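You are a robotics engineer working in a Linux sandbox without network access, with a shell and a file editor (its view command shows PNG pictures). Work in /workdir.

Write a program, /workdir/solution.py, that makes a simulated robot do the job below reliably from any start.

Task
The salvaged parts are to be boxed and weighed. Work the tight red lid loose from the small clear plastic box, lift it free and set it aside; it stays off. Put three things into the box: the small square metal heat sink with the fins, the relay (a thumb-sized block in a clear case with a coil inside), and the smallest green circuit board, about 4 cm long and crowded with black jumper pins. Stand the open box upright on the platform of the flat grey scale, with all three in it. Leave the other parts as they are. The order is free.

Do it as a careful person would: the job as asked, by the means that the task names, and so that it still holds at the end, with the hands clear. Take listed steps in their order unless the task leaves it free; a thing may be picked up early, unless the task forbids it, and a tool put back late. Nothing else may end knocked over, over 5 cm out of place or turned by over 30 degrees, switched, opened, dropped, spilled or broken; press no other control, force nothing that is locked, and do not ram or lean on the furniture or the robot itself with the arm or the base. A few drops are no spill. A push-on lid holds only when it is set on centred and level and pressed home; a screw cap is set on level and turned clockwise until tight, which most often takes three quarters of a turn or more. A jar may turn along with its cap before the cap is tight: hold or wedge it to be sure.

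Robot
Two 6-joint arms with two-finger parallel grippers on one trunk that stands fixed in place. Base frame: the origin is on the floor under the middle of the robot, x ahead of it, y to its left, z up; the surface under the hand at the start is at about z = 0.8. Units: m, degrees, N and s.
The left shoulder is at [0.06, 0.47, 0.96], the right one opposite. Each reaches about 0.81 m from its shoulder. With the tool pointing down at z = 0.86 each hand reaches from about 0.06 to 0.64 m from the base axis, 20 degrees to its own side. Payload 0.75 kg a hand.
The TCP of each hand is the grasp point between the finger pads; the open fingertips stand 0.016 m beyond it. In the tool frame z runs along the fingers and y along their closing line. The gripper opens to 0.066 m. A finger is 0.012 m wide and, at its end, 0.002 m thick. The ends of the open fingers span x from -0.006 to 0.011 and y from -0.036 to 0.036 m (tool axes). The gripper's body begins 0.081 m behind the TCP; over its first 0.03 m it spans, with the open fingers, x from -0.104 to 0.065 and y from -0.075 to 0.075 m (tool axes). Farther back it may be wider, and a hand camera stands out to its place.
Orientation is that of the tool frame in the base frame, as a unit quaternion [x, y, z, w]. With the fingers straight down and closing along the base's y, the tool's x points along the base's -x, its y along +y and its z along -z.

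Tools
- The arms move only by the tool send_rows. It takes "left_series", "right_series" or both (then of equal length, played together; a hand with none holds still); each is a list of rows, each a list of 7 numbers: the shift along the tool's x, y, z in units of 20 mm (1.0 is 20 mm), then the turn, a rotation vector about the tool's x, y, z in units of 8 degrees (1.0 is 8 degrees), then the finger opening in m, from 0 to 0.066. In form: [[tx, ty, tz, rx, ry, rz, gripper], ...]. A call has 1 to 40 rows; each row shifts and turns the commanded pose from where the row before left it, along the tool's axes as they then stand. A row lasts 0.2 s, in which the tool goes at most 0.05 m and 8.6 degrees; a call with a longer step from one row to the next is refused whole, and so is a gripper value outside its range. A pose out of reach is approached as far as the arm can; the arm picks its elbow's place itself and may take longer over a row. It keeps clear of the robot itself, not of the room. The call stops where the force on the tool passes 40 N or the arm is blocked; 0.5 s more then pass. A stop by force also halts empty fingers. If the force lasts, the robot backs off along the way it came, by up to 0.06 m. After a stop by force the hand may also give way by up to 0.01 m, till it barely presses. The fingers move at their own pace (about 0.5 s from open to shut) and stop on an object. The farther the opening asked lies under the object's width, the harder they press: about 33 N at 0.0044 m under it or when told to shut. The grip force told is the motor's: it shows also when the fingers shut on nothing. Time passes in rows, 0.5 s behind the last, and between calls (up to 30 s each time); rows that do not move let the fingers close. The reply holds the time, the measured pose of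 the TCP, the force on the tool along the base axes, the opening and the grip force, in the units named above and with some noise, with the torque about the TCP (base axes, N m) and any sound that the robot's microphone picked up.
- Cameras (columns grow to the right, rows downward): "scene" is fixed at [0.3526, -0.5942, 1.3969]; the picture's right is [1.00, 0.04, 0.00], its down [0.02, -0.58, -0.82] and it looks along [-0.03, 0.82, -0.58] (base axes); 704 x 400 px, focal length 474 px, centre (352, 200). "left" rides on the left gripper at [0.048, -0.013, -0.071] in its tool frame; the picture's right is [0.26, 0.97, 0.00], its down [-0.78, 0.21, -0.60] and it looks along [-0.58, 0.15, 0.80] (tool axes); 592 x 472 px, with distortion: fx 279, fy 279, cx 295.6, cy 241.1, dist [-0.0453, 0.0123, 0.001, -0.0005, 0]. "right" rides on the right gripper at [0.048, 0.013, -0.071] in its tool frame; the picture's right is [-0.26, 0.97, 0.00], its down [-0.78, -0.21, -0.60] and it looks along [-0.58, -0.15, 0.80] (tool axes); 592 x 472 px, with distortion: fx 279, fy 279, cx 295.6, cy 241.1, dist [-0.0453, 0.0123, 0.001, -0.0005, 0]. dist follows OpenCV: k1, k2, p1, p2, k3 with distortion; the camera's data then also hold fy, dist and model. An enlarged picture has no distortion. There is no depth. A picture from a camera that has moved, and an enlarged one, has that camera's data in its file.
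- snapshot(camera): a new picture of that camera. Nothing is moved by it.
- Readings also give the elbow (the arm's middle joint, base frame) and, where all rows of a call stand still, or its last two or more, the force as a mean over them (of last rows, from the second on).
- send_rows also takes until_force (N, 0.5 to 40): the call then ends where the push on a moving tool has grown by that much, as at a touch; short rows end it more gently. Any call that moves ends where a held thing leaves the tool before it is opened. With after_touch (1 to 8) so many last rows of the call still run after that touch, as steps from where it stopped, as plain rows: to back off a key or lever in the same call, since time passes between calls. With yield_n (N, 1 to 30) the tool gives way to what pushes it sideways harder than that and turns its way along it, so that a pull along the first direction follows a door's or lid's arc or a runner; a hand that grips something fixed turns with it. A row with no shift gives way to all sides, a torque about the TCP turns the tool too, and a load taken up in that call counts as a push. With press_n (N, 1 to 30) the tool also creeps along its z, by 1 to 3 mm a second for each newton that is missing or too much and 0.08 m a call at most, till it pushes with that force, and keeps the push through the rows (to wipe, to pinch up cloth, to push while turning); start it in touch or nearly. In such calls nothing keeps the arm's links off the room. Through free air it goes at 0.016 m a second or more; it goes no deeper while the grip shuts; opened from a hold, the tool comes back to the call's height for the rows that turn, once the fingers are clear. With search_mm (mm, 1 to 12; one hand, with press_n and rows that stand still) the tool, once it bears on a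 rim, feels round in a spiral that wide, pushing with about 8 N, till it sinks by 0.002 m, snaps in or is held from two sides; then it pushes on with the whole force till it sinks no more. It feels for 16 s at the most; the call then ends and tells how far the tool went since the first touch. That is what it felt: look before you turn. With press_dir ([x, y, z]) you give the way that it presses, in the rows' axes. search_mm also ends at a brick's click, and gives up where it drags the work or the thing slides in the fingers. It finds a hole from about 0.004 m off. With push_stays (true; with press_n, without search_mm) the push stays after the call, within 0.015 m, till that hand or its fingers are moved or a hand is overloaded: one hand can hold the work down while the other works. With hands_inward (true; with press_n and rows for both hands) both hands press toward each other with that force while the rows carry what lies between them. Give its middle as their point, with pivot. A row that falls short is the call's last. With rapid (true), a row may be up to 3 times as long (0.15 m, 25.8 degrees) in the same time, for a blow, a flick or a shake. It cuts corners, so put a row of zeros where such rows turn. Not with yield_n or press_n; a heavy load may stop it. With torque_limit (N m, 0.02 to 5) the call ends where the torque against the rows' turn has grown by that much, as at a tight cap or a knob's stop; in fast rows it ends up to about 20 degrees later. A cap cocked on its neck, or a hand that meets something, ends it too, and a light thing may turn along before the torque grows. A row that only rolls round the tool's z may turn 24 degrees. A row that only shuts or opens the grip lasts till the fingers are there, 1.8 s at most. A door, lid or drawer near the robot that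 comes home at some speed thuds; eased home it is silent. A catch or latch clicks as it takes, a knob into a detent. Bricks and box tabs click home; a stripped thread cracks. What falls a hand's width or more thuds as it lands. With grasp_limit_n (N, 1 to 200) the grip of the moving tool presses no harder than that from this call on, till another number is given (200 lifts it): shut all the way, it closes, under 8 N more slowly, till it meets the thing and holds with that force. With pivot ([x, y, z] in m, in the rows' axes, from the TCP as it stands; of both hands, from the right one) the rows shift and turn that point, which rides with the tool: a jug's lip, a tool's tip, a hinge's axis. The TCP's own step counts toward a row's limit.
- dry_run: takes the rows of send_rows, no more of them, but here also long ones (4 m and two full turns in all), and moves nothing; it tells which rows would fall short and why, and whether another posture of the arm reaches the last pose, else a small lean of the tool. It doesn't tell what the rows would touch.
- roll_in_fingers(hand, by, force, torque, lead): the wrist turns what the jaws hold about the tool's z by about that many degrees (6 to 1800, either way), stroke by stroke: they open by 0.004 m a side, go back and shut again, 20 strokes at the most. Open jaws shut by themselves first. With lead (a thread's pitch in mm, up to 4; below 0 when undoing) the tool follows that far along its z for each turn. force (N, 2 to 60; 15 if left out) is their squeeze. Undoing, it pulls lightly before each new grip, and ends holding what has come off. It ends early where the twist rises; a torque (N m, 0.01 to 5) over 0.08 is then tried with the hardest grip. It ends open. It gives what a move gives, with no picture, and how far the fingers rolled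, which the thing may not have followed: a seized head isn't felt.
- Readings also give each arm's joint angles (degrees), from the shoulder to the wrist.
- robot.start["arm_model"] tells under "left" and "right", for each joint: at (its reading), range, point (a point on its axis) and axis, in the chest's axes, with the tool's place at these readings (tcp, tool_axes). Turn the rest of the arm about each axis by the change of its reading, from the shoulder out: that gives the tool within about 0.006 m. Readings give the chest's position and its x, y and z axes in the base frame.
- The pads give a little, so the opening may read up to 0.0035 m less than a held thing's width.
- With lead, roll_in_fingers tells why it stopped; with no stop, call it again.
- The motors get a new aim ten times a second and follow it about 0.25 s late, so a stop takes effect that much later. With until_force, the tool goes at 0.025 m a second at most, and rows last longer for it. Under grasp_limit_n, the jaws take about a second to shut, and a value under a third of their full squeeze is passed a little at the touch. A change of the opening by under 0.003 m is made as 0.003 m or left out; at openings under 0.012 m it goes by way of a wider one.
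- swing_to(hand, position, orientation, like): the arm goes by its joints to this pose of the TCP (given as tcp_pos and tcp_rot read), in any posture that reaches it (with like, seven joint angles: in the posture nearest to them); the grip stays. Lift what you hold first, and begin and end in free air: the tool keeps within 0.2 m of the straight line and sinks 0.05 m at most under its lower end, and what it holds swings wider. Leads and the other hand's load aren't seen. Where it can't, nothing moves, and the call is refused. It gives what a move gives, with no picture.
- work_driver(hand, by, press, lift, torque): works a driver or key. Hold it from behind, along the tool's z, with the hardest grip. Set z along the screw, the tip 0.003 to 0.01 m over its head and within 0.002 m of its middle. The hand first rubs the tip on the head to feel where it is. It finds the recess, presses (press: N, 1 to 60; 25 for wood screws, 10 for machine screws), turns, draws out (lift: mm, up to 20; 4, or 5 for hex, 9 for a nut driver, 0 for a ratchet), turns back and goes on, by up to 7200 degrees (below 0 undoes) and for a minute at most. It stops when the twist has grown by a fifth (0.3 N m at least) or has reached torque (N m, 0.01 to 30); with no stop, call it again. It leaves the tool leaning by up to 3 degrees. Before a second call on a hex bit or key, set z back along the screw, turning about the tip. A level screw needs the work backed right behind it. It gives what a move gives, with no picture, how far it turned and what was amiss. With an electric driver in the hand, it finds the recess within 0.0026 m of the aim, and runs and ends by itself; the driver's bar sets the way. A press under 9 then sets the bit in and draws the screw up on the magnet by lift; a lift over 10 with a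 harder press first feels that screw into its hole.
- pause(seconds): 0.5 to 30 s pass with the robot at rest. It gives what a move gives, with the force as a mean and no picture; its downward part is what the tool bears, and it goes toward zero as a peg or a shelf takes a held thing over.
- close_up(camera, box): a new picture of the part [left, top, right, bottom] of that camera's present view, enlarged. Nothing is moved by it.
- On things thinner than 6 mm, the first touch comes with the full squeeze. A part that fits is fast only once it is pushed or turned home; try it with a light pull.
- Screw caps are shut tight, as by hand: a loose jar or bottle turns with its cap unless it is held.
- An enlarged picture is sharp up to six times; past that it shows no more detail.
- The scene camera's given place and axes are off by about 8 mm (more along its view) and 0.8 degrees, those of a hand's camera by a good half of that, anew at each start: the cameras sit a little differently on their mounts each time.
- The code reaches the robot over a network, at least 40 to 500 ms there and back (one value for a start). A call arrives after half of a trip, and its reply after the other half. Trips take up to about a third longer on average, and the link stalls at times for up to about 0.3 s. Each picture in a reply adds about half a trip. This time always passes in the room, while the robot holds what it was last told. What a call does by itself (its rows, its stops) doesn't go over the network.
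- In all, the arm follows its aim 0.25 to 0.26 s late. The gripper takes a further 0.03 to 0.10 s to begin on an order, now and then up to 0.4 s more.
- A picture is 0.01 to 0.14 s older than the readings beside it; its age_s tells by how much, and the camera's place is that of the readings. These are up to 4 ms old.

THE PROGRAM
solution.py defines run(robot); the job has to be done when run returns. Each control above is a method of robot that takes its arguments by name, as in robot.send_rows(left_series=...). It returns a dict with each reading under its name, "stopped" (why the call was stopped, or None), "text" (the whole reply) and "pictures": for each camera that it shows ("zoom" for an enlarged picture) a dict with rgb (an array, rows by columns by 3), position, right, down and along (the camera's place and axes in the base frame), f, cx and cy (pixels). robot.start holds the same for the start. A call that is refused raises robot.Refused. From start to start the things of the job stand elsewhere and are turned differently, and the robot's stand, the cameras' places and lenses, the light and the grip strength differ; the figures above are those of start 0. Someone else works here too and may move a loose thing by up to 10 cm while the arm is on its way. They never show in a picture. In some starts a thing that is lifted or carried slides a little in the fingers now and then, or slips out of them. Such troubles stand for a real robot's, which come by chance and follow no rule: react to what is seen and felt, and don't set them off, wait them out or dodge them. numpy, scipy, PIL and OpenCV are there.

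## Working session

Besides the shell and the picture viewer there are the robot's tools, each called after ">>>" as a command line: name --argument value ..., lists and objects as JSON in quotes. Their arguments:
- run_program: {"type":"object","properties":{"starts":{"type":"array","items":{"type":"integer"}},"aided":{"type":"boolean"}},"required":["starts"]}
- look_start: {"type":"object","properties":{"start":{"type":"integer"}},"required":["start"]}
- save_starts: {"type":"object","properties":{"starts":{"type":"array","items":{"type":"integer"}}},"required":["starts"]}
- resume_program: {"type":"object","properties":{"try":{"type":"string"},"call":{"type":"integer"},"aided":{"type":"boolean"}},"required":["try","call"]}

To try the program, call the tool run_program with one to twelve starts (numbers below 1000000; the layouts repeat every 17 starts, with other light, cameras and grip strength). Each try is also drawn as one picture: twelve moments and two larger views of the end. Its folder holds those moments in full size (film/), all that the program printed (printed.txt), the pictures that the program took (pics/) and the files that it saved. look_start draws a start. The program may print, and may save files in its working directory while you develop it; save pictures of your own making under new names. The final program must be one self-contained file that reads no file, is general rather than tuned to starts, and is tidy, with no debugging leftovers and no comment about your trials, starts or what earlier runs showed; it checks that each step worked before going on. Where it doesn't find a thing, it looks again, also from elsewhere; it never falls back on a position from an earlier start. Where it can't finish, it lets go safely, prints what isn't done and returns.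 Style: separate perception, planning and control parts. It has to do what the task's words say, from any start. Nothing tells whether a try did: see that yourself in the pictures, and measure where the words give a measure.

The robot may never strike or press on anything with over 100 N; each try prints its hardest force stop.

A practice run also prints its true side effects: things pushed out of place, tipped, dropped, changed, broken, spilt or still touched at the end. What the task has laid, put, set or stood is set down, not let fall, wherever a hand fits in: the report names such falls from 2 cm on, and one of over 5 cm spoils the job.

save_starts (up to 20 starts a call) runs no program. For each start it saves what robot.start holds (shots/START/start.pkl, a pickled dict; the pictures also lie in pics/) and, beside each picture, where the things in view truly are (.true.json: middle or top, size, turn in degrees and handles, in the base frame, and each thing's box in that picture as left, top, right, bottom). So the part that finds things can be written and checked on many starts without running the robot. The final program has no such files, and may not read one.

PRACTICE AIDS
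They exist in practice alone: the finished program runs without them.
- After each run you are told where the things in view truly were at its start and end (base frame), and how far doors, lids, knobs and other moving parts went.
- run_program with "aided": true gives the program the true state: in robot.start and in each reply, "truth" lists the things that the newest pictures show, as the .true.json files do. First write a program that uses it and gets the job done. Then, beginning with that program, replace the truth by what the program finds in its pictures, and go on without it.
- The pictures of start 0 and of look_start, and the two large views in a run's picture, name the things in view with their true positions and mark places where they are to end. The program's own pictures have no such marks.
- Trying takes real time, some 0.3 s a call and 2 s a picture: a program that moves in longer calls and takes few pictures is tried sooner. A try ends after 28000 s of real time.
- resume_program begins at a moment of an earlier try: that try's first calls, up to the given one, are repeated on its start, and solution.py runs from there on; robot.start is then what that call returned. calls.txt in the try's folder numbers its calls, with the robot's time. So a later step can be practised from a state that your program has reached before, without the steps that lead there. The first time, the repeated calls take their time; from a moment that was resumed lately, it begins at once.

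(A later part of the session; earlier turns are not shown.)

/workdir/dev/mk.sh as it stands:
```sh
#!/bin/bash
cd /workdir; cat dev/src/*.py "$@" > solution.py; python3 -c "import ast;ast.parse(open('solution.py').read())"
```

```bash
cd /workdir && cat dev/src/c_things.py; cat dev/spy.py dev/stub.py dev/lg.sh
```

```text
# ======================================================================================
# Perception: matching shapes
# ======================================================================================

def rounded_outline(half_x, half_y, radius, z, steps=6):
    angles = np.concatenate([np.linspace(0, np.pi / 2, steps + 1) + k * np.pi / 2 for k in range(4)])
    corners = np.repeat([[1, 1], [-1, 1], [-1, -1], [1, -1]], steps + 1, 0) * [half_x - radius, half_y - radius]
    return np.c_[corners + radius * np.c_[np.cos(angles), np.sin(angles)], np.full(len(angles), z)]


def rectangle(half_x, half_y, z):
    return np.array([[half_x, half_y, z], [-half_x, half_y, z], [-half_x, -half_y, z], [half_x, -half_y, z]])


def block(xs, ys, zs):
    return np.array(list(itertools.product(xs, ys, zs)), float)


def corners_of(size):
    """The corners of a block that stands with its middle over the origin."""
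    return block((-0.5, 0.5), (-0.5, 0.5), (0, 1)) * size


def segments(points, longest=0.045):
    """The straight pieces of a line through these points."""
    pieces = []
        stops = np.linspace(a, b, 2 + int(np.linalg.norm(b - a) / longest))
        pieces += zip(stops, stops[1:])
    return np.array(pieces)


def loop(points, longest=0.045):
    return segments(np.vstack([points, points[:1]]), longest)


def outside_by(points, corners):
    """How far each point lies outside the convex hull of the corners; below zero inside."""
    hull = corners[cv2.convexHull(np.float32(corners), returnPoints=False)[:, 0]]
    run = np.roll(hull, -1, 0) - hull
    normals = np.c_[run[:, 1], -run[:, 0]] / (np.linalg.norm(run, axis=1)[:, None] + 1e-9)
    return ((points[:, None] - hull) * normals).sum(2).max(1)


def fit_outline(view, mask, shape, guess, level=True):
    """Shift and turn a shape till its silhouette matches the mask's edge; a level one keeps its height.

    Returns its pose and the share of the edge that fits.
    """
    edge = np.vstack(cv2.findContours(np.uint8(mask), cv2.RETR_EXTERNAL, cv2.CHAIN_APPROX_NONE)[0])[:, 0]
    free = ~np.pad(view.hidden[2:-2, 2:-2], 2, constant_values=True)
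    edge = edge[free[edge[:, 1], edge[:, 0]]] + 0.5
    edge = edge[::1 + len(edge) // 250]
    if len(edge) < 20:
        return guess, 0.0
    per_metre = view.focal / np.linalg.norm(guess[:3, 3] - view.pose[:3, 3])
    freedom = np.array([1, 1, 0, 0, 0, 20] if level else [1, 1, 1, 8, 8, 20])

    def misfit(change):
        placed = nudged(guess, change * freedom)
        gaps = np.min([outside_by(edge, view.project(apply(placed, piece))) for piece in shape], 0)
        return np.r_[(gaps + 0.45) / per_metre * 1000, change / 0.03]

    change = np.zeros(6)
    for scale in (8, 2, 0.6):
        change = least_squares(misfit, change, loss="cauchy", f_scale=scale, x_scale=0.003, max_nfev=20).x
    return nudged(guess, change * freedom), np.mean(abs(misfit(change)[:-6]) < 1.0 + 700 / per_metre)


def covered_share(view, mask, points):
    """How much of the hull of these points the mask fills, as far as it is in sight."""
    hull = cv2.fillConvexPoly(np.zeros(mask.shape, np.uint8), cv2.convexHull(np.int32(view.project(points))), 1)
    in_sight = (hull > 0) & ~view.hidden
    return (mask & in_sight).sum() / (in_sight.sum() + 1)


def blobs(mask, least):
    """The mask's connected regions of at least so many cells, largest first."""
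    count, labels, stats, _ = cv2.connectedComponentsWithStats(np.uint8(mask))
    return [labels == k for k in sorted(range(1, count), key=lambda k: -stats[k, 4]) if stats[k, 4] >= least]


def footprint(view, mask, z):
    """The pose (long side along y) and the size of the rectangle round a region, taken to lie at z."""
    edge = np.vstack(cv2.findContours(np.uint8(mask), cv2.RETR_EXTERNAL, cv2.CHAIN_APPROX_NONE)[0])[:, 0] + 0.5
    middle, size, angle = cv2.minAreaRect(np.float32(view.on_level(edge, z)[:, :2]))
    return flat_pose(*middle, wrapped(angle + 90 * (size[0] > size[1]), 180)), np.sort(size)


def slid(image, shift):
    return cv2.warpAffine(image, np.c_[np.eye(2), shift], image.shape[::-1], borderMode=cv2.BORDER_REPLICATE)


def colours_on(view, T, size):
    """The colours that the view shows on the middle of a block's top face."""
    spots = np.c_[np.mgrid[-0.4:0.4:24j, -0.4:0.4:24j].reshape(2, -1).T, np.ones(576)] * size
    column, row = np.floor(view.project(apply(T, spots))).astype(int).T
    inside = (column >= 0) & (column < view.rgb.shape[1]) & (row >= 0) & (row < view.rgb.shape[0])
    column, row = column[inside], row[inside]
    return blur(view.rgb, 1)[row, column][~view.hidden[row, column]] + 6


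def plain_share(colours, spread):
    """The share of these colours that are grey and within a factor `spread` of their usual brightness."""
    if not len(colours):
        return 0.0
    light = colours.mean(1)
    grey = colours.max(1) < 1.4 * colours.min(1)
    return np.mean(grey & (abs(np.log(light / np.median(light))) < np.log(spread)))


class Lines:
    """How clearly each pixel of a view lies on a line of each direction, from 0 to 1."""

    ANGLES = np.arange(12) * np.pi / 12

    def __init__(self, view, middle):
        self.view = view
        self.per_metre = view.focal / np.linalg.norm(middle - view.pose[:3, 3])
        self.unseen = np.pad(view.hidden[1:-1, 1:-1], 1, constant_values=True)
        self.maps = None

    def steps(self, image, half):
        """Take steps in the image as lines; one of `half` counts as half clear."""
        sigma = max(1.0, 0.0004 * self.per_metre)
        dy, dx = np.gradient(blur(image, sigma) * 2.5 * sigma)
        strengths = np.maximum([abs(dy * np.cos(a) - dx * np.sin(a)) - 1.5 * abs(dx * np.cos(a) + dy * np.sin(a))
                                for a in self.ANGLES], 0)
        self.maps = np.float32(strengths / (strengths + half) * ~self.unseen)
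        return self

    def streaks(self, image, half, wanted):
        """Take lone thin streaks that are higher than both their sides as lines, within the wanted area."""
        width = max(1.6, 0.001 * self.per_metre)
        smooth, maps = blur(image, width / 2), []
        for a in self.ANGLES:
            along = np.array([np.cos(a), np.sin(a)]) * width
            line = sum(slid(smooth, k * along) for k in (-2, -1, 0, 1, 2)) / 5
            across = 1.3 * along[::-1] * [1, -1]
            strength = np.maximum(line - np.maximum(slid(line, across), slid(line, -across)), 0) * wanted
            clear = strength / (strength + half)
            maps.append(clear - blur(clear, 3 * width))
        self.maps = np.float32(maps) * ~self.unseen
        return self

    def widened(self, slack):
        size = 2 * int(slack * self.per_metre) + 1
        return np.array([cv2.dilate(plane, np.ones((size, size))) for plane in self.maps]) * ~self.unseen

    def support(self, frame, places, maps):
        """The mean of the maps along a wire frame's segments at each place, given as (x, y, yaw).

        What is out of sight counts a little against a place.
        """
        cos, sin = np.cos(places[:, 2:]), np.sin(places[:, 2:])
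        x, y, z = frame.reshape(-1, 3).T
        ends = np.stack([places[:, :1] + cos * x - sin * y, places[:, 1:2] + sin * x + cos * y, z + 0 * cos], 2)
        pixels = self.view.project(ends.reshape(-1, 3)).reshape(len(places), -1, 2, 2)
        run = pixels[:, :, 1] - pixels[:, :, 0]
        direction = np.round(np.arctan2(run[..., 1], run[..., 0]) / self.ANGLES[1]).astype(int) % len(self.ANGLES)
        total = missing = 0
        for share in (0.125, 0.375, 0.625, 0.875):
            spots = np.clip(pixels[:, :, 0] + run * share, 0, np.array(maps.shape[:0:-1]) - 1).astype(int)
            total = total + maps[direction, spots[..., 1], spots[..., 0]] / 4
            missing = missing + self.unseen[spots[..., 1], spots[..., 0]] / 4
        lengths = np.linalg.norm(frame[:, 1] - frame[:, 0], axis=1)
        return total @ lengths / ((1 - 0.7 * missing) @ lengths)

    def search(self, frame, middle, reach, period=180):
        """Likely poses of a wire frame on the level of `middle` and within reach of it, as (support, pose)."""
        frame = frame + UP * middle[2]
        step = np.r_[[np.linalg.norm(frame[..., :2], axis=2).max() / 9] * 2, np.radians(10)]
        offsets = np.arange(-reach, reach + step[0] / 2, step[0])
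        spots = np.array([[middle[0] + x, middle[1] + y, frame[..., 2].mean()] for x in offsets for y in offsets])
        spots = spots[self.view.shows(spots), :2]
        if not len(spots):
            return []
        maps = self.widened(0.7 * step[0])
        layers = [np.c_[spots, np.full(len(spots), yaw)] for yaw in np.radians(np.arange(0, period, 10))]
        scores = np.concatenate([self.support(frame, layer, maps) for layer in layers])
        places, best = np.vstack(layers), []
        for _ in range(16):
            best.append(places[scores.argmax()])
            scores[(abs(places - best[-1]) < 1.5 * step).all(1)] = 0
        around = np.array(list(itertools.product(range(-2, 3), repeat=3)))
        for finer in (2, 4, 9, 20):
            maps = self.widened(0.7 * step[0] / finer)
            nearby = [place + around * step / finer for place in best]
            best = [near[self.support(frame, near, maps).argmax()] for near in nearby]
        scores = self.support(frame, np.array(best), (self.maps + self.widened(0.0006)) / 2)
        return [(score, flat_pose(x, y, np.degrees(yaw), middle[2])) for score, (x, y, yaw) in zip(scores, best)]


# ======================================================================================
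# Perception: the things of the job
# ======================================================================================
# A thing's frame lies under its middle, on whatever it stands on; its longer side runs along y.
# A finder looks within `reach` of `middle`, on that level, and yields sightings.
# A clarity of 1 or more is beyond doubt.

Sighting = collections.namedtuple("Sighting", "clarity pose size")

LID_SIZE = np.array([0.09, 0.13, 0.06])
BOX_SIZE = np.array([0.082, 0.122, 0.053])
SCALE_SIZE = np.array([0.17, 0.22, 0.018])
HEAT_SINK_SIZE = np.array([0.04, 0.04, 0.014])
RELAY_SIZE = np.array([0.026, 0.033, 0.021])
BOARD_SIZE = np.array([0.027, 0.039, 0.019])
PAN = np.array([0, 0.018, 0.018])
FLAP_FOOT = 0.0335

# The lid as it sits on the box: its body and a flap at either end.
LID = [np.vstack([rounded_outline(0.045 - inset, 0.065 - inset, 0.0294 - inset, z) for inset, z in
                  [(0, 0.043), (0, 0.0576), (0.0009, 0.0593), (0.0029, 0.06)]])]
LID += [block((-0.025, 0.025), (end * 0.0631, end * 0.0651), (FLAP_FOOT, 0.0545)) for end in (-1, 1)]
RIM = loop(rounded_outline(0.041, 0.061, 0.025, 0.052, 3))
SCALE_TOP = np.vstack([loop(rounded_outline(0.085, 0.11, 0.02, 0.018, 2), 0.08),
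                       loop(rectangle(0.0305, 0.012, 0.018) - [0, 0.086, 0])])
FINS = np.vstack([segments(np.array([[x + side, -0.0215, 0.014], [x + side, 0.0215, 0.014]]), 0.03)
                  for x in np.linspace(-0.01925, 0.01925, 8) for side in (-0.00075, 0.00075)])


def brightness(view):
    return np.log(view.rgb.mean(2) + 10)


def tints(view):
    """How much yellower and how much greener than red each pixel is, whatever its brightness."""
    red, green, blue = np.moveaxis(np.log(blur(view.rgb, 0.7) + 15), 2, 0)
    return (red + green) / 2 - blue, green - red


def red_mask(rgb):
    red, green, blue = np.moveaxis(blur(rgb, 0.8), 2, 0)
    redness = red - green - np.maximum(1.5 * (green - blue), blue - green)
    core = grown(grown(redness > 0.2 * green + 4, -1), 1)
    return (redness > 0.42 * cv2.dilate(redness, np.ones((7, 7)))) & grown(core, 1) | grown(core, -2)


def upright_half_turn(T):
    """The same pose of a thing that looks alike from both ends, with its yaw within 90 degrees of zero."""
    return T if T[0, 0] > 0 else T @ flat_pose(0, 0, 180, 0)


def find_lid(view, middle, reach):
    """The lid, in the frame of the box that it would sit on. It may lie level or askew."""
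    for region in blobs(red_mask(view.rgb), 300)[:2]:
        rough, size = footprint(view, region, middle[2] + 0.053)
        starts = [flat_pose(*middle[:2], yaw, middle[2]) for yaw in (0, 60, 120)]
        if 0.04 < size[0] and size[1] < 0.2:
            starts += [at_height(rough, middle[2]) @ flat_pose(0, 0, yaw, 0) for yaw in (0, 90)]
        found, share = max((fit_outline(view, region, LID, start) for start in starts), key=lambda fit: fit[1])
        if share < 0.85:
            askew, better = fit_outline(view, region, LID, found, level=False)
            found, share = (askew, better - 0.1) if better - 0.1 > share else (found, share)
        if distance(found, middle) < reach and 0.5 < covered_share(view, region, apply(found, LID[0])):
            yield Sighting(share / 0.72, upright_half_turn(found), LID_SIZE)


def find_box(view, middle, reach):
    """The open box, by its rim."""
    for support, found in Lines(view, middle + UP * 0.05).steps(brightness(view), 0.03).search(RIM, middle, reach):
        if plain_share(colours_on(view, found, BOX_SIZE), 1.35) > 0.35:
            yield Sighting(support / 0.72, upright_half_turn(found), BOX_SIZE)


def find_scale(view, middle, reach):
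    """The scale, with its display towards -y."""
    for support, found in Lines(view, middle).steps(brightness(view), 0.06).search(SCALE_TOP, middle, reach, 360):
        if plain_share(colours_on(view, found, SCALE_SIZE), 1.3) > 0.6:
            yield Sighting(support / 0.6, found, SCALE_SIZE)


def find_heat_sink(view, middle, reach):
    """The heat sink, by its fins or, where they don't face up, by its outline against the bench."""
    for support, found in Lines(view, middle).steps(brightness(view), 0.06).search(FINS, middle, reach):
        if plain_share(colours_on(view, found, HEAT_SINK_SIZE), 2.0) > 0.85:
            yield Sighting(support / 0.68, found, HEAT_SINK_SIZE)
    yellow = blur(tints(view)[0], 1)
    for region in blobs(grown(grown(yellow > -0.12, -3), 3) & ~view.hidden, 1500):
        rough, size = footprint(view, region, middle[2] + 0.01)
        if 0.015 < size[0] and 0.036 < size[1] < 0.08 and distance(rough, middle) < reach:
            for size, yaw in itertools.product((HEAT_SINK_SIZE, HEAT_SINK_SIZE[::-1]), (0, 90)):
                start = at_height(rough, middle[2]) @ flat_pose(0, 0, yaw, 0)
                found, share = fit_outline(view, region, [corners_of(size)], start)
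                if plain_share(colours_on(view, found, size), 2.0) > 0.85:
                    yield Sighting(share / 0.92, found, size)


def find_relay(view, middle, reach):
    """The relay, by the yellowish edges of its clear case; it may lie on any side."""
    yellow, green = tints(view)
    light = brightness(view) > np.percentile(brightness(view), 70)
    gaudy = (yellow - np.median(yellow[light]) > 0.45) | (abs(green - np.median(green[light])) > 0.2)
    lines = Lines(view, middle).streaks(yellow, 0.006, ~grown(gaudy, 3))
    end = rectangle(0.0124, 0.01, -0.016)
    case = np.vstack([loop(end), np.stack([end, end * [1, 1, -1]], 1)])
    for axes, needed in (([0, 2, 1], 0.42), ([1, 2, 0], 0.45), ([1, 0, 2], 0.45)):
        size = RELAY_SIZE[[0, 2, 1]][axes]
        for support, found in lines.search(case[..., axes] + UP * size[2] / 2, middle, reach, 360):
            yield Sighting(support / needed, found, size)


def find_board(view, middle, reach):
    """The small board: a patch of green that its plate just holds, with nothing green around."""
    top = TopView(view, middle, reach + 0.04, middle[2] + 0.009, 0.001)
    red, green, blue = np.moveaxis(blur(top.rgb, 0.6) + 6, 2, 0)
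    greenness = green / np.maximum(red, blue) * top.seen
    is_green = greenness > 1.3
    if not is_green.any():
        return
    ground = top.seen & (greenness < 1.15) & ((blue > 1.25 * red) | (green > 1.2 * np.median(green[is_green])))
    cells = top.place(np.argwhere(np.ones_like(is_green))[:, ::-1])
    wanted = ((abs(cells - middle)[:, :2] < reach).all(1) & view.shows(cells)).reshape(is_green.shape)
    grid = np.mgrid[-35:36, -35:36][::-1] / 1000
    for yaw in range(0, 180, 3):
        across, along = np.tensordot(about_z(-yaw)[:2, :2], grid, 1)
        beyond = np.maximum(abs(across) - BOARD_SIZE[0] / 2, abs(along) - BOARD_SIZE[1] / 2)
        inside = np.clip(0.5 - beyond / 0.001, 0, 1)
        around = np.float32((beyond > 0.002) & (beyond < 0.012))
        score = (cv2.filter2D(np.float32(is_green - 0.3 * ground - 0.3 * ~top.seen), -1, inside)
                 - cv2.filter2D(np.float32(2 * (greenness > 1.15) + 0.15 * ~top.seen), -1, around)) / inside.sum()
        _, most, _, cell = cv2.minMaxLoc(score * wanted)
        yield Sighting(most / 0.14, flat_pose(*top.place(np.array(cell))[0, :2], yaw, middle[2]), BOARD_SIZE)


class Thing:
    """Something to be found, and where it was last seen.

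    It stands on one of `levels`, and shows well from `height` over the bench in a picture `span` wide.
    """

    def __init__(self, name, finder, levels, height, span):
        self.name, self.finder, self.levels, self.height, self.span = name, finder, levels, height, span
        self.pose = self.size = None

    def middle(self):
        return apply(self.pose, UP * self.size[2] / 2)

    def spot_in(self, view, middle, reach, clarity=1.0, levels=None):
        """Take note of the thing if the view shows it clearly enough. Returns whether it does."""
        sightings = [sighting for level in levels or self.levels
                     for sighting in self.finder(view, np.r_[middle[:2], level], reach)]
        best = max(sightings, key=lambda sighting: sighting.clarity, default=None)
        if best is None or best.clarity < clarity:
            return False
        self.pose, self.size = best.pose, best.size
        return True



# ---------------- development only ----------------
import pickle, json, time, traceback
np.set_printoptions(precision=4, suppress=True, linewidth=220)
def log(*a):
    with open('log.txt','a') as f: print(*a,file=f)
def res(*a):
    log(*a)
    with open('res.txt','a') as f: print(*a,file=f)
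def mm(v): return (np.asarray(v)*1000).round(1)
def d6(A,B): return (difference(A,B)*([1000]*3+[57.3]*3)).round(1)
SHORT={'parts box':'box','lid':'lid','heat sink':'hs','jumper board':'jb','clear relay':'rl','parts scale':'sc'}
class Spy:
    def __init__(s,robot):
        s.r=robot; s.start=robot.start; s.Refused=robot.Refused; s.n=0; s.T={}; s.arms={}; s.seen(robot.start); s.last=robot.start
    def seen(s,r):
        out=''
        for t in r.get('truth',[]):
            o=s.T.get(t['name']); s.T[t['name']]=t
            if o and 'centre' in t and (t['name'] in SHORT or np.abs(np.subtract(o['centre'],t['centre'])).max()>.003 and not t['name'].startswith(('aa b','black w'))) and (np.abs(np.subtract(o['centre'],t['centre'])).max()>.0009 or o.get('tilt')!=t.get('tilt') or o.get('yaw')!=t.get('yaw')):
                out+=' %s[%d %d %d y%d t%d]'%(SHORT.get(t['name'],t['name']),*np.round(np.array(t['centre'])*1000),t.get('yaw',0),t.get('tilt',0))
        return out
    def __getattr__(s,name):
        def call(**kw):
            r=getattr(s.r,name)(**kw); s.n+=1; s.last=r; o=''
            for h in('left','right'):
                if h+'_series' in kw and h in s.arms:
                    a=s.arms[h]; a.link.readings.update(r); T=a.pose
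                    o+=' %s n%d p%s pitch%.0f F%s w%.1f/%.0f q%s'%(h[0].upper(),len(kw[h+'_series']),mm(T[:3,3]),np.degrees(np.arcsin(-T[2,2])),np.round(r[h+'_wrist_force']).astype(int),r[h+'_gripper_width']*1000,r[h+'_finger_force'],np.round(np.delete(r[h+'_joint angles'],2)).astype(int))
            log(s.n,'t%.0f'%r['time_s'] if 'time_s' in r else '',name if not o else '',kw.get('camera',''),o,s.seen(r),r.get('stopped') or '',*[l for l in r['text'].split('\n') if l.startswith('heard')])
            return r
        return call
_init=Arm.__init__
def _arm_init(s,link,name):
    _init(s,link,name)
    if isinstance(link.robot,Spy): link.robot.arms[name]=s
Arm.__init__=_arm_init
_follow=Arm.follow
def _arm_follow(s,path,free=True,**kw):
    q0=s.joints(); s0=s.sense.copy(); r=_follow(s,path,free,**kw); q=s.joints(); g=s.chain.solve(path[-1],q+s.model.offsets)
    log('      err',d6(path[-1],s.pose))
    if g is not None and free and not r:
        with open('track.txt','a') as f: print(json.dumps(dict(h=s.name,q0=q0.tolist(),s0=s0.tolist(),q=q.tolist(),s=s.sense.tolist(),g=(g-s.model.offsets).tolist(),l0=s.chain.load(q0).tolist(),l=s.chain.load(q).tolist(),n=len(path),w=s.width)),file=f)
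    return r
Arm.follow=_arm_follow
def pack(v,**kw):
    d=dict(v.__dict__); d['rgb']=cv2.imencode('.png',v.rgb)[1]; d['hidden']=cv2.imencode('.png',np.uint8(v.hidden))[1]; d.update(kw); return d
def unpack(d):
    v=View.__new__(View); v.__dict__.update(d); v.rgb=cv2.imdecode(d['rgb'],1); v.hidden=cv2.imdecode(d['hidden'],0)>0; return v
NAMES={'lid':('lid',90),'box':('parts box',90),'scale':('parts scale',0),'heat sink':('heat sink',0),'relay':('clear relay',0),'circuit board':('jumper board',90)}
G={}
_run=run; _jinit=Job.__init__; _print=print
def print(*a,**k):
    if 'file' not in k: res('!!',G['spy'].n,*a) if 'spy' in G else _print(*a,**k)
    else: _print(*a,**k)
def _job_init(job,spy):
    _jinit(job,spy); G['job']=job
    for name in('calibrate','loosen_lid','set_lid_aside','pick','box_part','lower_into_box','shows_in_box','weigh','find','confirm','clear_hands'):
        def wrap(name,fn):
            def g(*a,**k):
                old=G['stage']; G['stage']=old+'/'+name+''.join(':'+x.name for x in a if isinstance(x,Thing))
                if name not in('find','confirm'): log('##',G['stage'])
                try: return fn(*a,**k)
                finally: G['stage']=old
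            return g
        setattr(job,name,wrap(name,getattr(job,name)))
    cal=job.calibrate
    def cal2():
        cal()
        if 'lid' in spy.T:
            c=spy.T['lid']['centre']; spy.off=np.median([np.r_[f.pose[:2,3]-c[:2],0] for v in job.bench_views[:4] for f in find_lid(v,np.r_[c[:2],.8],.05) if f.clarity>1] or [np.zeros(3)],0); log('off',mm(spy.off))
        for d,v in zip(G['keep'][-len(job.bench_views):],job.bench_views): d['pose']=v.pose; d['off']=spy.off
    job.calibrate=cal2
def run(robot):
    G['spy']=spy=Spy(robot); spy.off=np.zeros(3); G['keep']=keep=[]; G['stage']=''; Job.__init__=_job_init
    look=Arm.look
    def look2(s,*a,**k):
        v=look(s,*a,**k); keep.append(pack(v,h=s.name,kind='zoom' if a else 'full',stage=G['stage'],T=dict(spy.T),off=spy.off,n=spy.n,w=s.width)); return v
    Arm.look=look2
    spot=Thing.spot_in
    def spot2(s,view,middle,reach,clarity=1.0,levels=None):
        f=s.finder; S=[]
        def f2(*a):
            for x in f(*a): S.append(x); yield x
        s.finder=f2
        try: r=spot(s,view,middle,reach,clarity,levels)
        finally: s.finder=f
        b=max(S,key=lambda x:x.clarity,default=None); t=spy.T.get(NAMES[s.name][0])
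        log('   v%d'%(len(keep)-3),s.name,'SEEN' if r else 'not','' if b is None else '%.2f/%.2f %s y%.0f t%.0f h%.0f'%(b.clarity,clarity,mm(b.pose[:3,3]),yaw_of(b.pose),np.degrees(np.arccos(min(1,b.pose[2,2]))),b.size[2]*1000),'' if b is None or t is None else 'd%s'%mm(b.pose[:2,3]-t['centre'][:2]-spy.off[:2]))
        return r
    Thing.spot_in=spot2
    try: _run(spy)
    finally: pickle.dump(dict(views=keep[2:]),open('views.pkl','wb'))
#!/bin/bash
# lg.sh dir from-pattern [count]
grep -v '      err' /workdir/runs/$1/log.txt | sed -E 's/ q\[[^]]*\]//; s/ +/ /g; s/pitch/pt/; s/\[ /[/g' | grep -A${3:-40} -m1 -- "$2" | cut -c1-190
```

```bash
cd /workdir && cat dev/src/a_geometry.py dev/src/b_camera.py
```

```text
"""Open the parts box, fill it with three salvaged parts and stand it on the scale.

The file has five parts: geometry, perception, planning, control and the job itself.
Lengths are metres in the base frame; poses are 4x4 matrices.
"""
import collections
import itertools

import cv2
import numpy as np
from scipy.optimize import least_squares
from scipy.spatial.transform import Rotation

BENCH = 0.8
OPEN = 0.066
UP = np.array([0.0, 0.0, 1.0])


class Trouble(Exception):
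    """A step did not work out."""


# ======================================================================================
# Geometry
# ======================================================================================

def unit(v):
    return np.asarray(v, float) / np.linalg.norm(v)


def turn(vector):
    return cv2.Rodrigues(np.asarray(vector, float))[0]


def turn_vector(R):
    return Rotation.from_matrix(R).as_rotvec()


def about_z(degrees):
    return turn(UP * np.radians(degrees))


def pose(position, R=np.eye(3)):
    T = np.eye(4)
    T[:3, :3], T[:3, 3] = R, position
    return T


def inverse(T):
    return pose(-T[:3, :3].T @ T[:3, 3], T[:3, :3].T)


def apply(T, points):
    return np.asarray(points) @ T[:3, :3].T + T[:3, 3]


def shifted(T, shift):
    return pose(T[:3, 3] + shift, T[:3, :3])


def at_height(T, z):
    return pose(np.r_[T[:2, 3], z], T[:3, :3])


def distance(T, point):
    """How far a pose is from a point, as seen from above."""
    return np.linalg.norm(T[:2, 3] - point[:2])


def nudged(T, change):
    """T shifted by change[:3] and turned on the spot by the rotation vector change[3:]."""
    return pose(T[:3, 3] + change[:3], turn(change[3:]) @ T[:3, :3])


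def difference(A, B):
    """The change for which nudged(A, change) is B."""
    return np.r_[B[:3, 3] - A[:3, 3], turn_vector(B[:3, :3] @ A[:3, :3].T)]


def between(A, B, shift, degrees):
    """Even steps from A (left out) to B, none longer than the given shift and turn."""
    change = difference(A, B)
    size = max(np.linalg.norm(change[:3]) / shift, np.degrees(np.linalg.norm(change[3:])) / degrees)
    count = max(1, int(np.ceil(size)))
    return [nudged(A, change * (k + 1) / count) for k in range(count)]


def aim(heading, pitch, roll=0.0):
    """Tool axes for fingers that point along `heading`, `pitch` degrees below level.

    With no roll the fingers close level and the camera is on the lower side.
    """
    return about_z(heading) @ turn([0, np.radians(90 + pitch), 0]) @ about_z(roll)


def flat_pose(x, y, yaw, z=BENCH):
    return pose([x, y, z], about_z(yaw))


def yaw_of(T):
    return np.degrees(np.arctan2(T[1, 0], T[0, 0]))


def wrapped(angle, period=360.0):
    return (angle + period / 2) % period - period / 2


def cross(a, b):
    return a[..., [1, 2, 0]] * b[..., [2, 0, 1]] - a[..., [2, 0, 1]] * b[..., [1, 2, 0]]


class Chain:
    """Kinematics of one arm; joint angles are radians."""

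    JOINTS = [0, 1, 3, 4, 5, 6]

    def __init__(self, model, chest):
        self.rest = np.radians(model["at"])[self.JOINTS]
        self.low, self.high = np.radians(model["range"])[self.JOINTS].T
        self.points = apply(chest, model["point"])[self.JOINTS]
        self.axes = [unit(chest[:3, :3] @ model["axis"][j]) for j in self.JOINTS]
        R = Rotation.from_matrix(np.transpose(model["tool_axes"])).as_matrix()
        self.tool = chest @ pose(model["tcp"], R)

    def links(self, q):
        """The tool's pose, and a point on and the direction of each joint's axis."""
        R, shift, points, axes = np.eye(3), np.zeros(3), [], []
        for point, axis, angle in zip(self.points, self.axes, q - self.rest):
            points.append(R @ point + shift)
            axes.append(R @ axis)
            R = R @ turn(axis * angle)
            shift = points[-1] - R @ point
        return pose(shift, R) @ self.tool, np.array(points), np.array(axes)

    def forward(self, q):
        return self.links(q)[0]

    def solve(self, goal, q):
        """The joint angles near q that give this pose, or None if it is out of reach."""
        for _ in range(40):
            T, points, axes = self.links(q)
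            error = difference(T, goal) * [1, 1, 1, 0.2, 0.2, 0.2]
            if np.linalg.norm(error) < 3e-5:
                return q
            J = np.c_[cross(axes, T[:3, 3] - points), 0.2 * axes].T
            step = np.linalg.solve(J.T @ J + 2e-5 * np.eye(6), J.T @ error)
            q = np.clip(q + step * min(1.0, 0.3 / np.abs(step).max()), self.low, self.high)
        return None

    def load(self, q):
        """The moment of the arm's weight about each joint, in relative units."""
        T, points, axes = self.links(q)
        masses = [(0.6, points[2], 2), (0.6, points[4], 4), (1.0, T[:3, 3] - 0.11 * T[:3, 2], 6)]
        return sum(weight * (cross(place - points, -UP) * axes).sum(1) * (np.arange(6) < joints)
                   for weight, place, joints in masses)


# ======================================================================================
# Perception: cameras and self-calibration
# ======================================================================================

def camera_pose(picture):
    axes = np.column_stack([picture["right"], picture["down"], picture["along"]])
    return pose(picture["position"], Rotation.from_matrix(axes).as_matrix())


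class View:
    """A picture with its camera model. Pixel (i, j) has its middle at (i + 0.5, j + 0.5)."""

    def __init__(self, picture):
        self.rgb = picture["rgb"]
        self.focal = picture["f"]
        self.centre = np.array([picture["cx"], picture["cy"]])
        self.distortion = picture.get("dist")
        self.pose = camera_pose(picture)
        self.hidden = np.zeros(self.rgb.shape[:2], bool)

    def project(self, points, camera=None):
        local = apply(inverse(self.pose if camera is None else camera), np.atleast_2d(points))
        depth = np.maximum(local[:, 2], 1e-3)
        x, y = local[:, 0] / depth, local[:, 1] / depth
        if self.distortion is not None:
            k1, k2, p1, p2, k3 = self.distortion
            r2 = np.minimum(x * x + y * y, 3)
            gain = 1 + r2 * (k1 + r2 * (k2 + r2 * k3))
            x, y = (x * gain + 2 * p1 * x * y + p2 * (r2 + 2 * x * x),
                    y * gain + 2 * p2 * x * y + p1 * (r2 + 2 * y * y))
        return np.column_stack([x, y]) * self.focal + self.centre

    def shows(self, points):
        """Whether points lie in the picture and are seen from well above."""
        pixels, rays = self.project(points), self.pose[:3, 3] - points
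        return ((pixels > 0) & (pixels < self.rgb.shape[1::-1])).all(1) & (rays[:, 2] > 0.5 * np.hypot(*rays.T[:2]))

    def cover(self, points):
        """Take what lies behind the hull of these points as hidden."""
        hull = cv2.convexHull(np.int32(self.project(points)))
        self.hidden |= grown(cv2.fillConvexPoly(np.zeros(self.hidden.shape, np.uint8), hull, 1), 6)

    def on_level(self, pixels, z):
        """Where the rays through these pixels meet the level z."""
        flat = (np.atleast_2d(pixels) - self.centre) / self.focal
        if self.distortion is not None:
            flat = cv2.undistortPoints(flat[:, None], np.eye(3), np.array(self.distortion))[:, 0]
        return meet_level(self.pose, np.c_[flat, np.ones(len(flat))], z)


def meet_level(camera, rays, z):
    rays = rays @ camera[:3, :3].T
    return camera[:3, 3] + rays * ((z - camera[2, 3]) / rays[:, 2:])


class TopView:
    """A view redrawn as seen from straight above; true to scale on the level z.

    Columns run along the base's x and rows along its y.
    """

    def __init__(self, view, middle, reach, z, cell):
        self.cell, self.z = cell, z
        self.corner = np.asarray(middle[:2]) - reach
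        size = int(round(2 * reach / cell))
        points = self.place(np.mgrid[:size, :size][::-1].reshape(2, -1).T)
        pixels = (view.project(points) - 0.5).astype(np.float32).reshape(size, size, 2)
        self.rgb = cv2.remap(view.rgb.astype(np.float32), pixels, None, cv2.INTER_LINEAR)
        self.seen = cv2.remap(np.uint8(~view.hidden), pixels, None, cv2.INTER_NEAREST) > 0
        distance = np.linalg.norm(points - view.pose[:3, 3], axis=1)
        self.grain = (distance ** 2 / (view.pose[2, 3] - z) / view.focal).reshape(size, size)

    def place(self, cells):
        cells = np.atleast_2d(cells)
        return np.c_[self.corner + (cells + 0.5) * self.cell, np.full(len(cells), self.z)]

    def cells(self, points):
        return (np.atleast_2d(points)[:, :2] - self.corner) / self.cell - 0.5


def blur(image, sigma):
    return cv2.GaussianBlur(image.astype(np.float32), (0, 0), sigma)


def grown(mask, cells):
    """The mask widened by so many cells, or narrowed where that is below zero."""
    disc = cv2.getStructuringElement(cv2.MORPH_ELLIPSE, (2 * abs(cells) + 1,) * 2)
    return (cv2.dilate if cells > 0 else cv2.erode)(np.uint8(mask), disc) > 0


# A finger's outline in the tool frame, measured from its pad: back along the camera's side,
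# across the tip and back along the far side.
FINGER = np.array([[17.6, 22.7, -31.0], [8.2, 0.4, 17.3], [-1.6, 0.1, 16.4], [-22.5, 5.6, -41.0]]) / 1000


def finger_outline(opening, side):
    line = np.vstack([np.linspace(FINGER[0], FINGER[1], 6), np.linspace(FINGER[2], FINGER[3], 6)])
    return (line + [0, opening / 2, 0]) * [1, side, 1]


def finger_mask(view, mount, opening):
    """The part of a hand camera's picture that its own fingers cover."""
    mask = np.zeros(view.rgb.shape[:2], np.uint8)
    knuckle = np.array([[x, opening / 2 + y, z] for y in (0.003, 0.034) for x, z in
                        [(0.03, -0.036), (0.036, -0.046), (0.034, -0.06), (0, -0.06), (0, -0.03)]])
    for side in (-1, 1):
        line = view.project(finger_outline(opening, side), mount)
        near = line[5] + unit(line[3] - line[5]) * 6 * view.focal
        far = line[6] + unit(line[9] - line[6]) * 6 * view.focal
        cv2.fillPoly(mask, [np.int32([near, line[5], line[6], far, near + far - line[5]])], 1)
        cv2.fillConvexPoly(mask, cv2.convexHull(np.int32(view.project(knuckle * [1, side, 1], mount))), 1)
    return grown(mask, 6)


def distance_to_line(points, line):
    start, run = line[:-1], np.diff(line, axis=0)
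    share = np.clip(((points[:, None] - start) * run).sum(2) / (run * run).sum(1), 0, 1)
    return np.linalg.norm(points[:, None] - start - share[..., None] * run, axis=2).min(1)


def mount_from_fingers(view, mount):
    """The camera's pose on the hand, from the open fingers' outline against a light ground."""
    grey = blur(view.rgb.mean(2), 0.7)
    level = (np.median(grey[60:140, 200:400]) + np.percentile(grey[250:400], 20)) / 2
    dark = cv2.resize(grey, None, fx=4, fy=4, interpolation=cv2.INTER_CUBIC) < level
    contours = cv2.findContours(np.uint8(dark), cv2.RETR_EXTERNAL, cv2.CHAIN_APPROX_NONE)[0]
    edge = (np.vstack([c[::8, 0] for c in contours]) + 0.5) / 4
    edges = {}
    for side in (-1, 1):
        line = view.project(finger_outline(OPEN, side), mount)
        edges[side] = edge[(np.linalg.norm(edge - line[5], axis=1) < 110) & (distance_to_line(edge, line) < 40)]

    def misfit(change):
        camera = nudged(mount, change)
        return np.concatenate([distance_to_line(edges[side], view.project(finger_outline(OPEN, side), camera))
                               for side in edges] + [change / 0.003])

    change = np.zeros(6)
    for scale in (10, 2, 0.7):
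        change = least_squares(misfit, change, loss="cauchy", f_scale=scale, x_scale=0.003, max_nfev=25).x
    return nudged(mount, change) if (misfit(change)[:-6] < 1).sum() > 100 else None


def is_bench(rgb, sigma):
    """Where a picture shows the blue bench top."""
    smooth = blur(rgb, sigma)
    return smooth[..., 2] - smooth[..., 0] > 0.06 * smooth[..., 2]


class BenchMarks:
    """Recognisable spots of the bench's pattern in one view."""

    def __init__(self, view, middle):
        top = TopView(view, middle, 0.32, BENCH, 0.001)
        usable = grown(top.seen & (top.grain < 0.0022) & is_bench(top.rgb, 3), -3)
        grey = np.log(blur(top.rgb.mean(2), 0.7) + 8)
        detail = (grey - blur(grey * usable, 6) / (blur(usable, 6) + 1e-3)) * usable
        contrast = np.sqrt((detail ** 2).sum() / (usable.sum() + 1)) + 1e-6
        image = np.uint8(np.clip(128 + 45 * detail / contrast, 0, 255))
        sift = cv2.SIFT_create(contrastThreshold=0.02)
        found = {tuple(np.round(k.pt)): k for k in sift.detect(image, np.uint8(grown(usable, -3))) if k.size < 14}
        best = sorted(found.values(), key=lambda k: -k.response)[:900]
        best, looks = sift.compute(image, [cv2.KeyPoint(*k.pt, k.size, 0, k.response, k.octave) for k in best])
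        cells = np.array([k.pt for k in best]).reshape(-1, 2)
        self.looks = looks / np.linalg.norm(looks, axis=1)[:, None] if len(best) else np.zeros((0, 128))
        self.places = top.place(cells)
        self.rays = apply(inverse(view.pose), self.places)
        self.grain = np.maximum(top.grain[tuple(cells.astype(int).T[::-1])], 0.0008)

    def match(self, other):
        """Indices of the spots that both views show, here and there; None if too few."""
        if min(len(self.places), len(other.places)) < 15:
            return None
        apart = np.hypot(*(self.places[:, None, k] - other.places[None, :, k] for k in (0, 1)))
        alike = np.where(apart < 0.08, self.looks @ other.looks.T, 0)
        there = alike.argmax(1)
        here = np.flatnonzero((alike.argmax(0)[there] == np.arange(len(there))) & (alike.max(1) > 0.87))
        there = there[here]
        if len(here) < 15:
            return None
        agree = cv2.findHomography(self.places[here, :2] * 1000, other.places[there, :2] * 1000, cv2.RANSAC, 1.5)[1]
        agree = agree[:, 0] > 0
        return (here[agree][:80], there[agree][:80]) if agree.sum() >= 15 else None


class HandModel:
    """Where a hand and its camera truly are, given the joint readings."""

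    def __init__(self, chain, mount):
        self.chain = chain
        self.mount = mount
        self.offsets = np.zeros(6)

    def tool(self, q):
        return self.chain.forward(q + self.offsets)

    def camera(self, q):
        return self.tool(q) @ self.mount

    def camera_and_slopes(self, q):
        """The camera's pose, and how it shifts and turns with the offsets and the mount."""
        tool, points, axes = self.chain.links(q + self.offsets)
        camera = tool @ self.mount
        joints = np.c_[cross(axes, camera[:3, 3] - points), axes].T
        return camera, np.c_[joints, np.kron(np.eye(2), tool[:3, :3])]


def slopes_on_bench(camera, points):
    """How points seen on the bench move as the camera shifts and turns."""
    rays = points - camera[:3, 3]
    motion = np.stack([np.broadcast_to(e, rays.shape) for e in np.eye(3)] + [cross(e, rays) for e in np.eye(3)], 2)
    return motion[:, :2] - (rays[:, :2] / rays[:, 2:])[..., None] * motion[:, 2:]


def calibrate(models, shots, mount_spread=(0.0007, 0.003)):
    """Fit joint offsets and camera mounts so that all views agree on the bench's pattern.

    A shot is (index of the model, joint readings, bench marks). Returns, for each model,
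    how many of its shots agree well with others.
    """
    pairs = [(a, b, shots[a][2].match(shots[b][2])) for a, b in itertools.combinations(range(len(shots)), 2)]
    pairs = [(a, b, *match) for a, b, match in pairs if match]
    mounts = [model.mount for model in models]
    spread = np.tile(np.r_[np.radians([2, 2, 2, 4, 3, 3]), np.repeat(mount_spread, 3)], len(models))
    state = np.concatenate([np.r_[model.offsets, np.zeros(6)] for model in models])
    for scale in (30, 10, 5, 2, 1, 1, 1):
        normal, gradient = np.diag(spread ** -2.0), state / spread ** 2
        cameras = [models[index].camera_and_slopes(q) for index, q, _ in shots]
        support = np.zeros(len(shots))
        for a, b, here, there in pairs:
            ends = [meet_level(cameras[k][0], shots[k][2].rays[ids], BENCH) for k, ids in ((a, here), (b, there))]
            noise = np.hypot(shots[a][2].grain[here], shots[b][2].grain[there])
            error = (ends[0] - ends[1])[:, :2] / noise[:, None]
            slopes = np.zeros((len(error), 2, len(state)))
            for k, sign in ((a, 1), (b, -1)):
                first = 12 * shots[k][0]
                slopes[..., first:first + 12] += sign * slopes_on_bench(cameras[k][0], sum(ends) / 2) @ cameras[k][1]
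            weight = 1 / np.sqrt(1 + (error ** 2).sum(1) / scale ** 2)
            J = (slopes * (weight / noise)[:, None, None]).reshape(-1, len(state))
            normal += J.T @ J
            gradient += J.T @ (error * weight[:, None]).ravel()
            support[[a, b]] += (np.linalg.norm(error, axis=1) < 1).sum()
        state = state - np.linalg.solve(normal, gradient)
        for model, mount, values in zip(models, mounts, state.reshape(-1, 12)):
            model.offsets, model.mount = values[:6], nudged(mount, values[6:])
    return [sum(shot[0] == index and count >= 60 for shot, count in zip(shots, support))
            for index in range(len(models))]
```

```bash
cd /workdir && sed -i 's/        distance = np.linalg.norm(points - view.pose\[:3, 3\], axis=1)/        ranges = np.linalg.norm(points - view.pose[:3, 3], axis=1)/; s/self.grain = (distance \*\* 2/self.grain = (ranges ** 2/' dev/src/b_camera.py && sed -i '/self.boxed = set()/d' dev/src/f_job.py && dev/mk.sh dev/spy.py dev/stub.py
```

```text
(no output)
```

>>> run_program --starts '[114,103]' --aided true

```text
start 114: the program ran to its end; ended at 358 s after 157 calls; force stops 4, the hardest at 46 N; side effects: parts box tipped; picture: runs/034_start114/film.png
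truly, at the start (base frame, m): parts box middle [0.47, 0.13, 0.826], turned -90.0 degrees; heat sink middle [0.401, 0.382, 0.807], turned 166.0 degrees; jumper board middle [0.617, 0.232, 0.811], turned -104.0 degrees; clear relay middle [0.648, 0.142, 0.812], turned -83.0 degrees; parts scale pan top [0.448, -0.1, 0.818], turned -90.0 degrees; parts scale tare button middle [0.344, -0.155, 0.819], slid to -0.0 (shut 0.0, open 0.002); parts scale middle [0.43, -0.1, 0.809], turned -90.0 degrees; lid middle [0.47, 0.13, 0.851], turned -90.0 degrees; chip tester power switch middle [0.617, 0.544, 0.845], slid to 0.0 (shut 0.0, open 0.012); edge connector adapter middle [0.6, 0.151, 0.804], turned -95.0 degrees; printer port bracket middle [0.677, 0.228, 0.813], turned -82.0 degrees; tin signal modulator middle [0.628, 0.007, 0.813], turned -98.0 degrees; chip tester middle [0.645, 0.57, 0.828], turned -90.0 degrees; 20-pin memory chip marked 006 middle [0.604, 0.1, 0.805], turned -102.0 degrees; red wire middle [0.631, -0.017, 0.803]
truly, at the end (base frame, m): parts box middle [0.486, 0.135, 0.837], turned -61.0 degrees; heat sink middle [0.401, 0.382, 0.807], turned 166.0 degrees; jumper board middle [0.617, 0.232, 0.811], turned -104.0 degrees; clear relay middle [0.648, 0.142, 0.812], turned -83.0 degrees; parts scale pan top [0.449, -0.099, 0.818], turned -91.0 degrees; parts scale tare button middle [0.344, -0.153, 0.819], slid to -0.0 (shut 0.0, open 0.002); aa battery middle [0.61, -0.405, 0.807], turned 0.0 degrees; aa battery middle [0.61, -0.433, 0.807], turned 0.0 degrees; aa battery middle [0.61, -0.377, 0.807], turned 0.0 degrees; cell contact slider middle [0.6, -0.259, 0.839], slid to 0.0 (shut 0.0, open 0.007); cell tester load key middle [0.618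, -0.309, 0.828], slid to -0.0 (shut 0.0, open 0.002); cell tester middle [0.63, -0.285, 0.821], turned -90.0 degrees; board with two cracked joints middle [0.63, -0.535, 0.805], turned -86.0 degrees; parts scale middle [0.431, -0.099, 0.809], turned -91.0 degrees; solder reel middle [0.595, -0.635, 0.812], turned -82.0 degrees; lid middle [0.407, 0.083, 0.808], turned 80.0 degrees
truly, parts that move: parts scale tare button slides from 0 (shut) to 2 (open) mm: -0 at the start, -0 to -0 on the way, -0 at the end; chip tester power switch slides from 0 (shut) to 12 (open) mm: 0 at the start, 0 to 0 on the way, 0 at the end; cell contact slider slides from 0 (shut) to 7 (open) mm: 0 at the start, 0 to 0 on the way, 0 at the end; cell tester load key slides from 0 (shut) to 2 (open) mm: -0 at the start, -0 to -0 on the way, -0 at the end; chip tester test key slides from 0 (shut) to 2 (open) mm: -0 at the start, -0 to -0 on the way, -0 at the end; test socket lid turns from 0 (shut) to 105 (open) degrees: -0 at the start, -0 to -0 on the way, -0 at the end

start 103: the program ran to its end; ended at 323 s after 168 calls; force stops 0; side effects: none; picture: runs/034_start103/film.png
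truly, at the start (base frame, m): parts box middle [0.42, 0.03, 0.826], turned -90.0 degrees; heat sink middle [0.489, 0.22, 0.807], turned 37.0 degrees; jumper board middle [0.573, 0.151, 0.811], turned -113.0 degrees; clear relay middle [0.598, 0.042, 0.812], turned -83.0 degrees; parts scale pan top [0.398, -0.2, 0.818], turned -90.0 degrees; lid middle [0.42, 0.03, 0.851], turned -90.0 degrees; parts scale middle [0.38, -0.2, 0.809], turned -90.0 degrees; parts scale tare button middle [0.294, -0.255, 0.819], slid to -0.0 (shut 0.0, open 0.002); 20-pin memory chip marked 006 middle [0.554, 0.0, 0.805], turned -102.0 degrees; tin signal modulator middle [0.578, -0.093, 0.813], turned -98.0 degrees; 20-pin memory chip marked 005 middle [0.564, -0.001, 0.805], turned -112.0 degrees; red wire middle [0.581, -0.117, 0.803]; orange wire middle [0.589, -0.116, 0.805]; 16-pin memory chip middle [0.578, -0.004, 0.805], turned -98.0 degrees; edge connector adapter middle [0.55, 0.051, 0.804], turned -95.0 degrees; blue wire middle [0.59, -0.131, 0.804]
truly, at the end (base frame, m): parts box middle [0.398, -0.2, 0.844], turned -99.0 degrees; heat sink middle [0.399, -0.199, 0.849], turned 82.0 degrees; jumper board middle [0.402, -0.181, 0.832], turned -88.0 degrees; clear relay middle [0.394, -0.228, 0.832], turned -106.0 degrees; parts scale pan top [0.398, -0.2, 0.818], turned -90.0 degrees; parts scale tare button middle [0.294, -0.255, 0.819], slid to -0.0 (shut 0.0, open 0.002); cell contact slider middle [0.55, -0.359, 0.839], slid to 0.0 (shut 0.0, open 0.007); chip tester power switch middle [0.567, 0.444, 0.845], slid to 0.0 (shut 0.0, open 0.012); cell tester load key middle [0.568, -0.409, 0.828], slid to -0.0 (shut 0.0, open 0.002); chip tester test key middle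 [0.568, 0.512, 0.84], slid to -0.0 (shut 0.0, open 0.002); parts scale middle [0.38, -0.2, 0.809], turned -90.0 degrees; lid middle [0.343, 0.179, 0.818], turned -91.0 degrees; aa battery middle [0.56, -0.477, 0.807], turned 0.0 degrees; aa battery middle [0.56, -0.505, 0.807], turned 0.0 degrees; cell tester middle [0.58, -0.385, 0.821], turned -90.0 degrees; aa battery middle [0.56, -0.533, 0.807], turned 0.0 degrees
truly, parts that move: parts scale tare button slides from 0 (shut) to 2 (open) mm: -0 at the start, -0 to -0 on the way, -0 at the end; chip tester power switch slides from 0 (shut) to 12 (open) mm: 0 at the start, 0 to 0 on the way, 0 at the end; chip tester test key slides from 0 (shut) to 2 (open) mm: -0 at the start, -0 to -0 on the way, -0 at the end; test socket lid turns from 0 (shut) to 105 (open) degrees: -0 at the start, -0 to -0 on the way, -0 at the end; cell contact slider slides from 0 (shut) to 7 (open) mm: 0 at the start, 0 to 0 on the way, 0 at the end; cell tester load key slides from 0 (shut) to 2 (open) mm: -0 at the start, -0 to -0 on the way, -0 at the end
```

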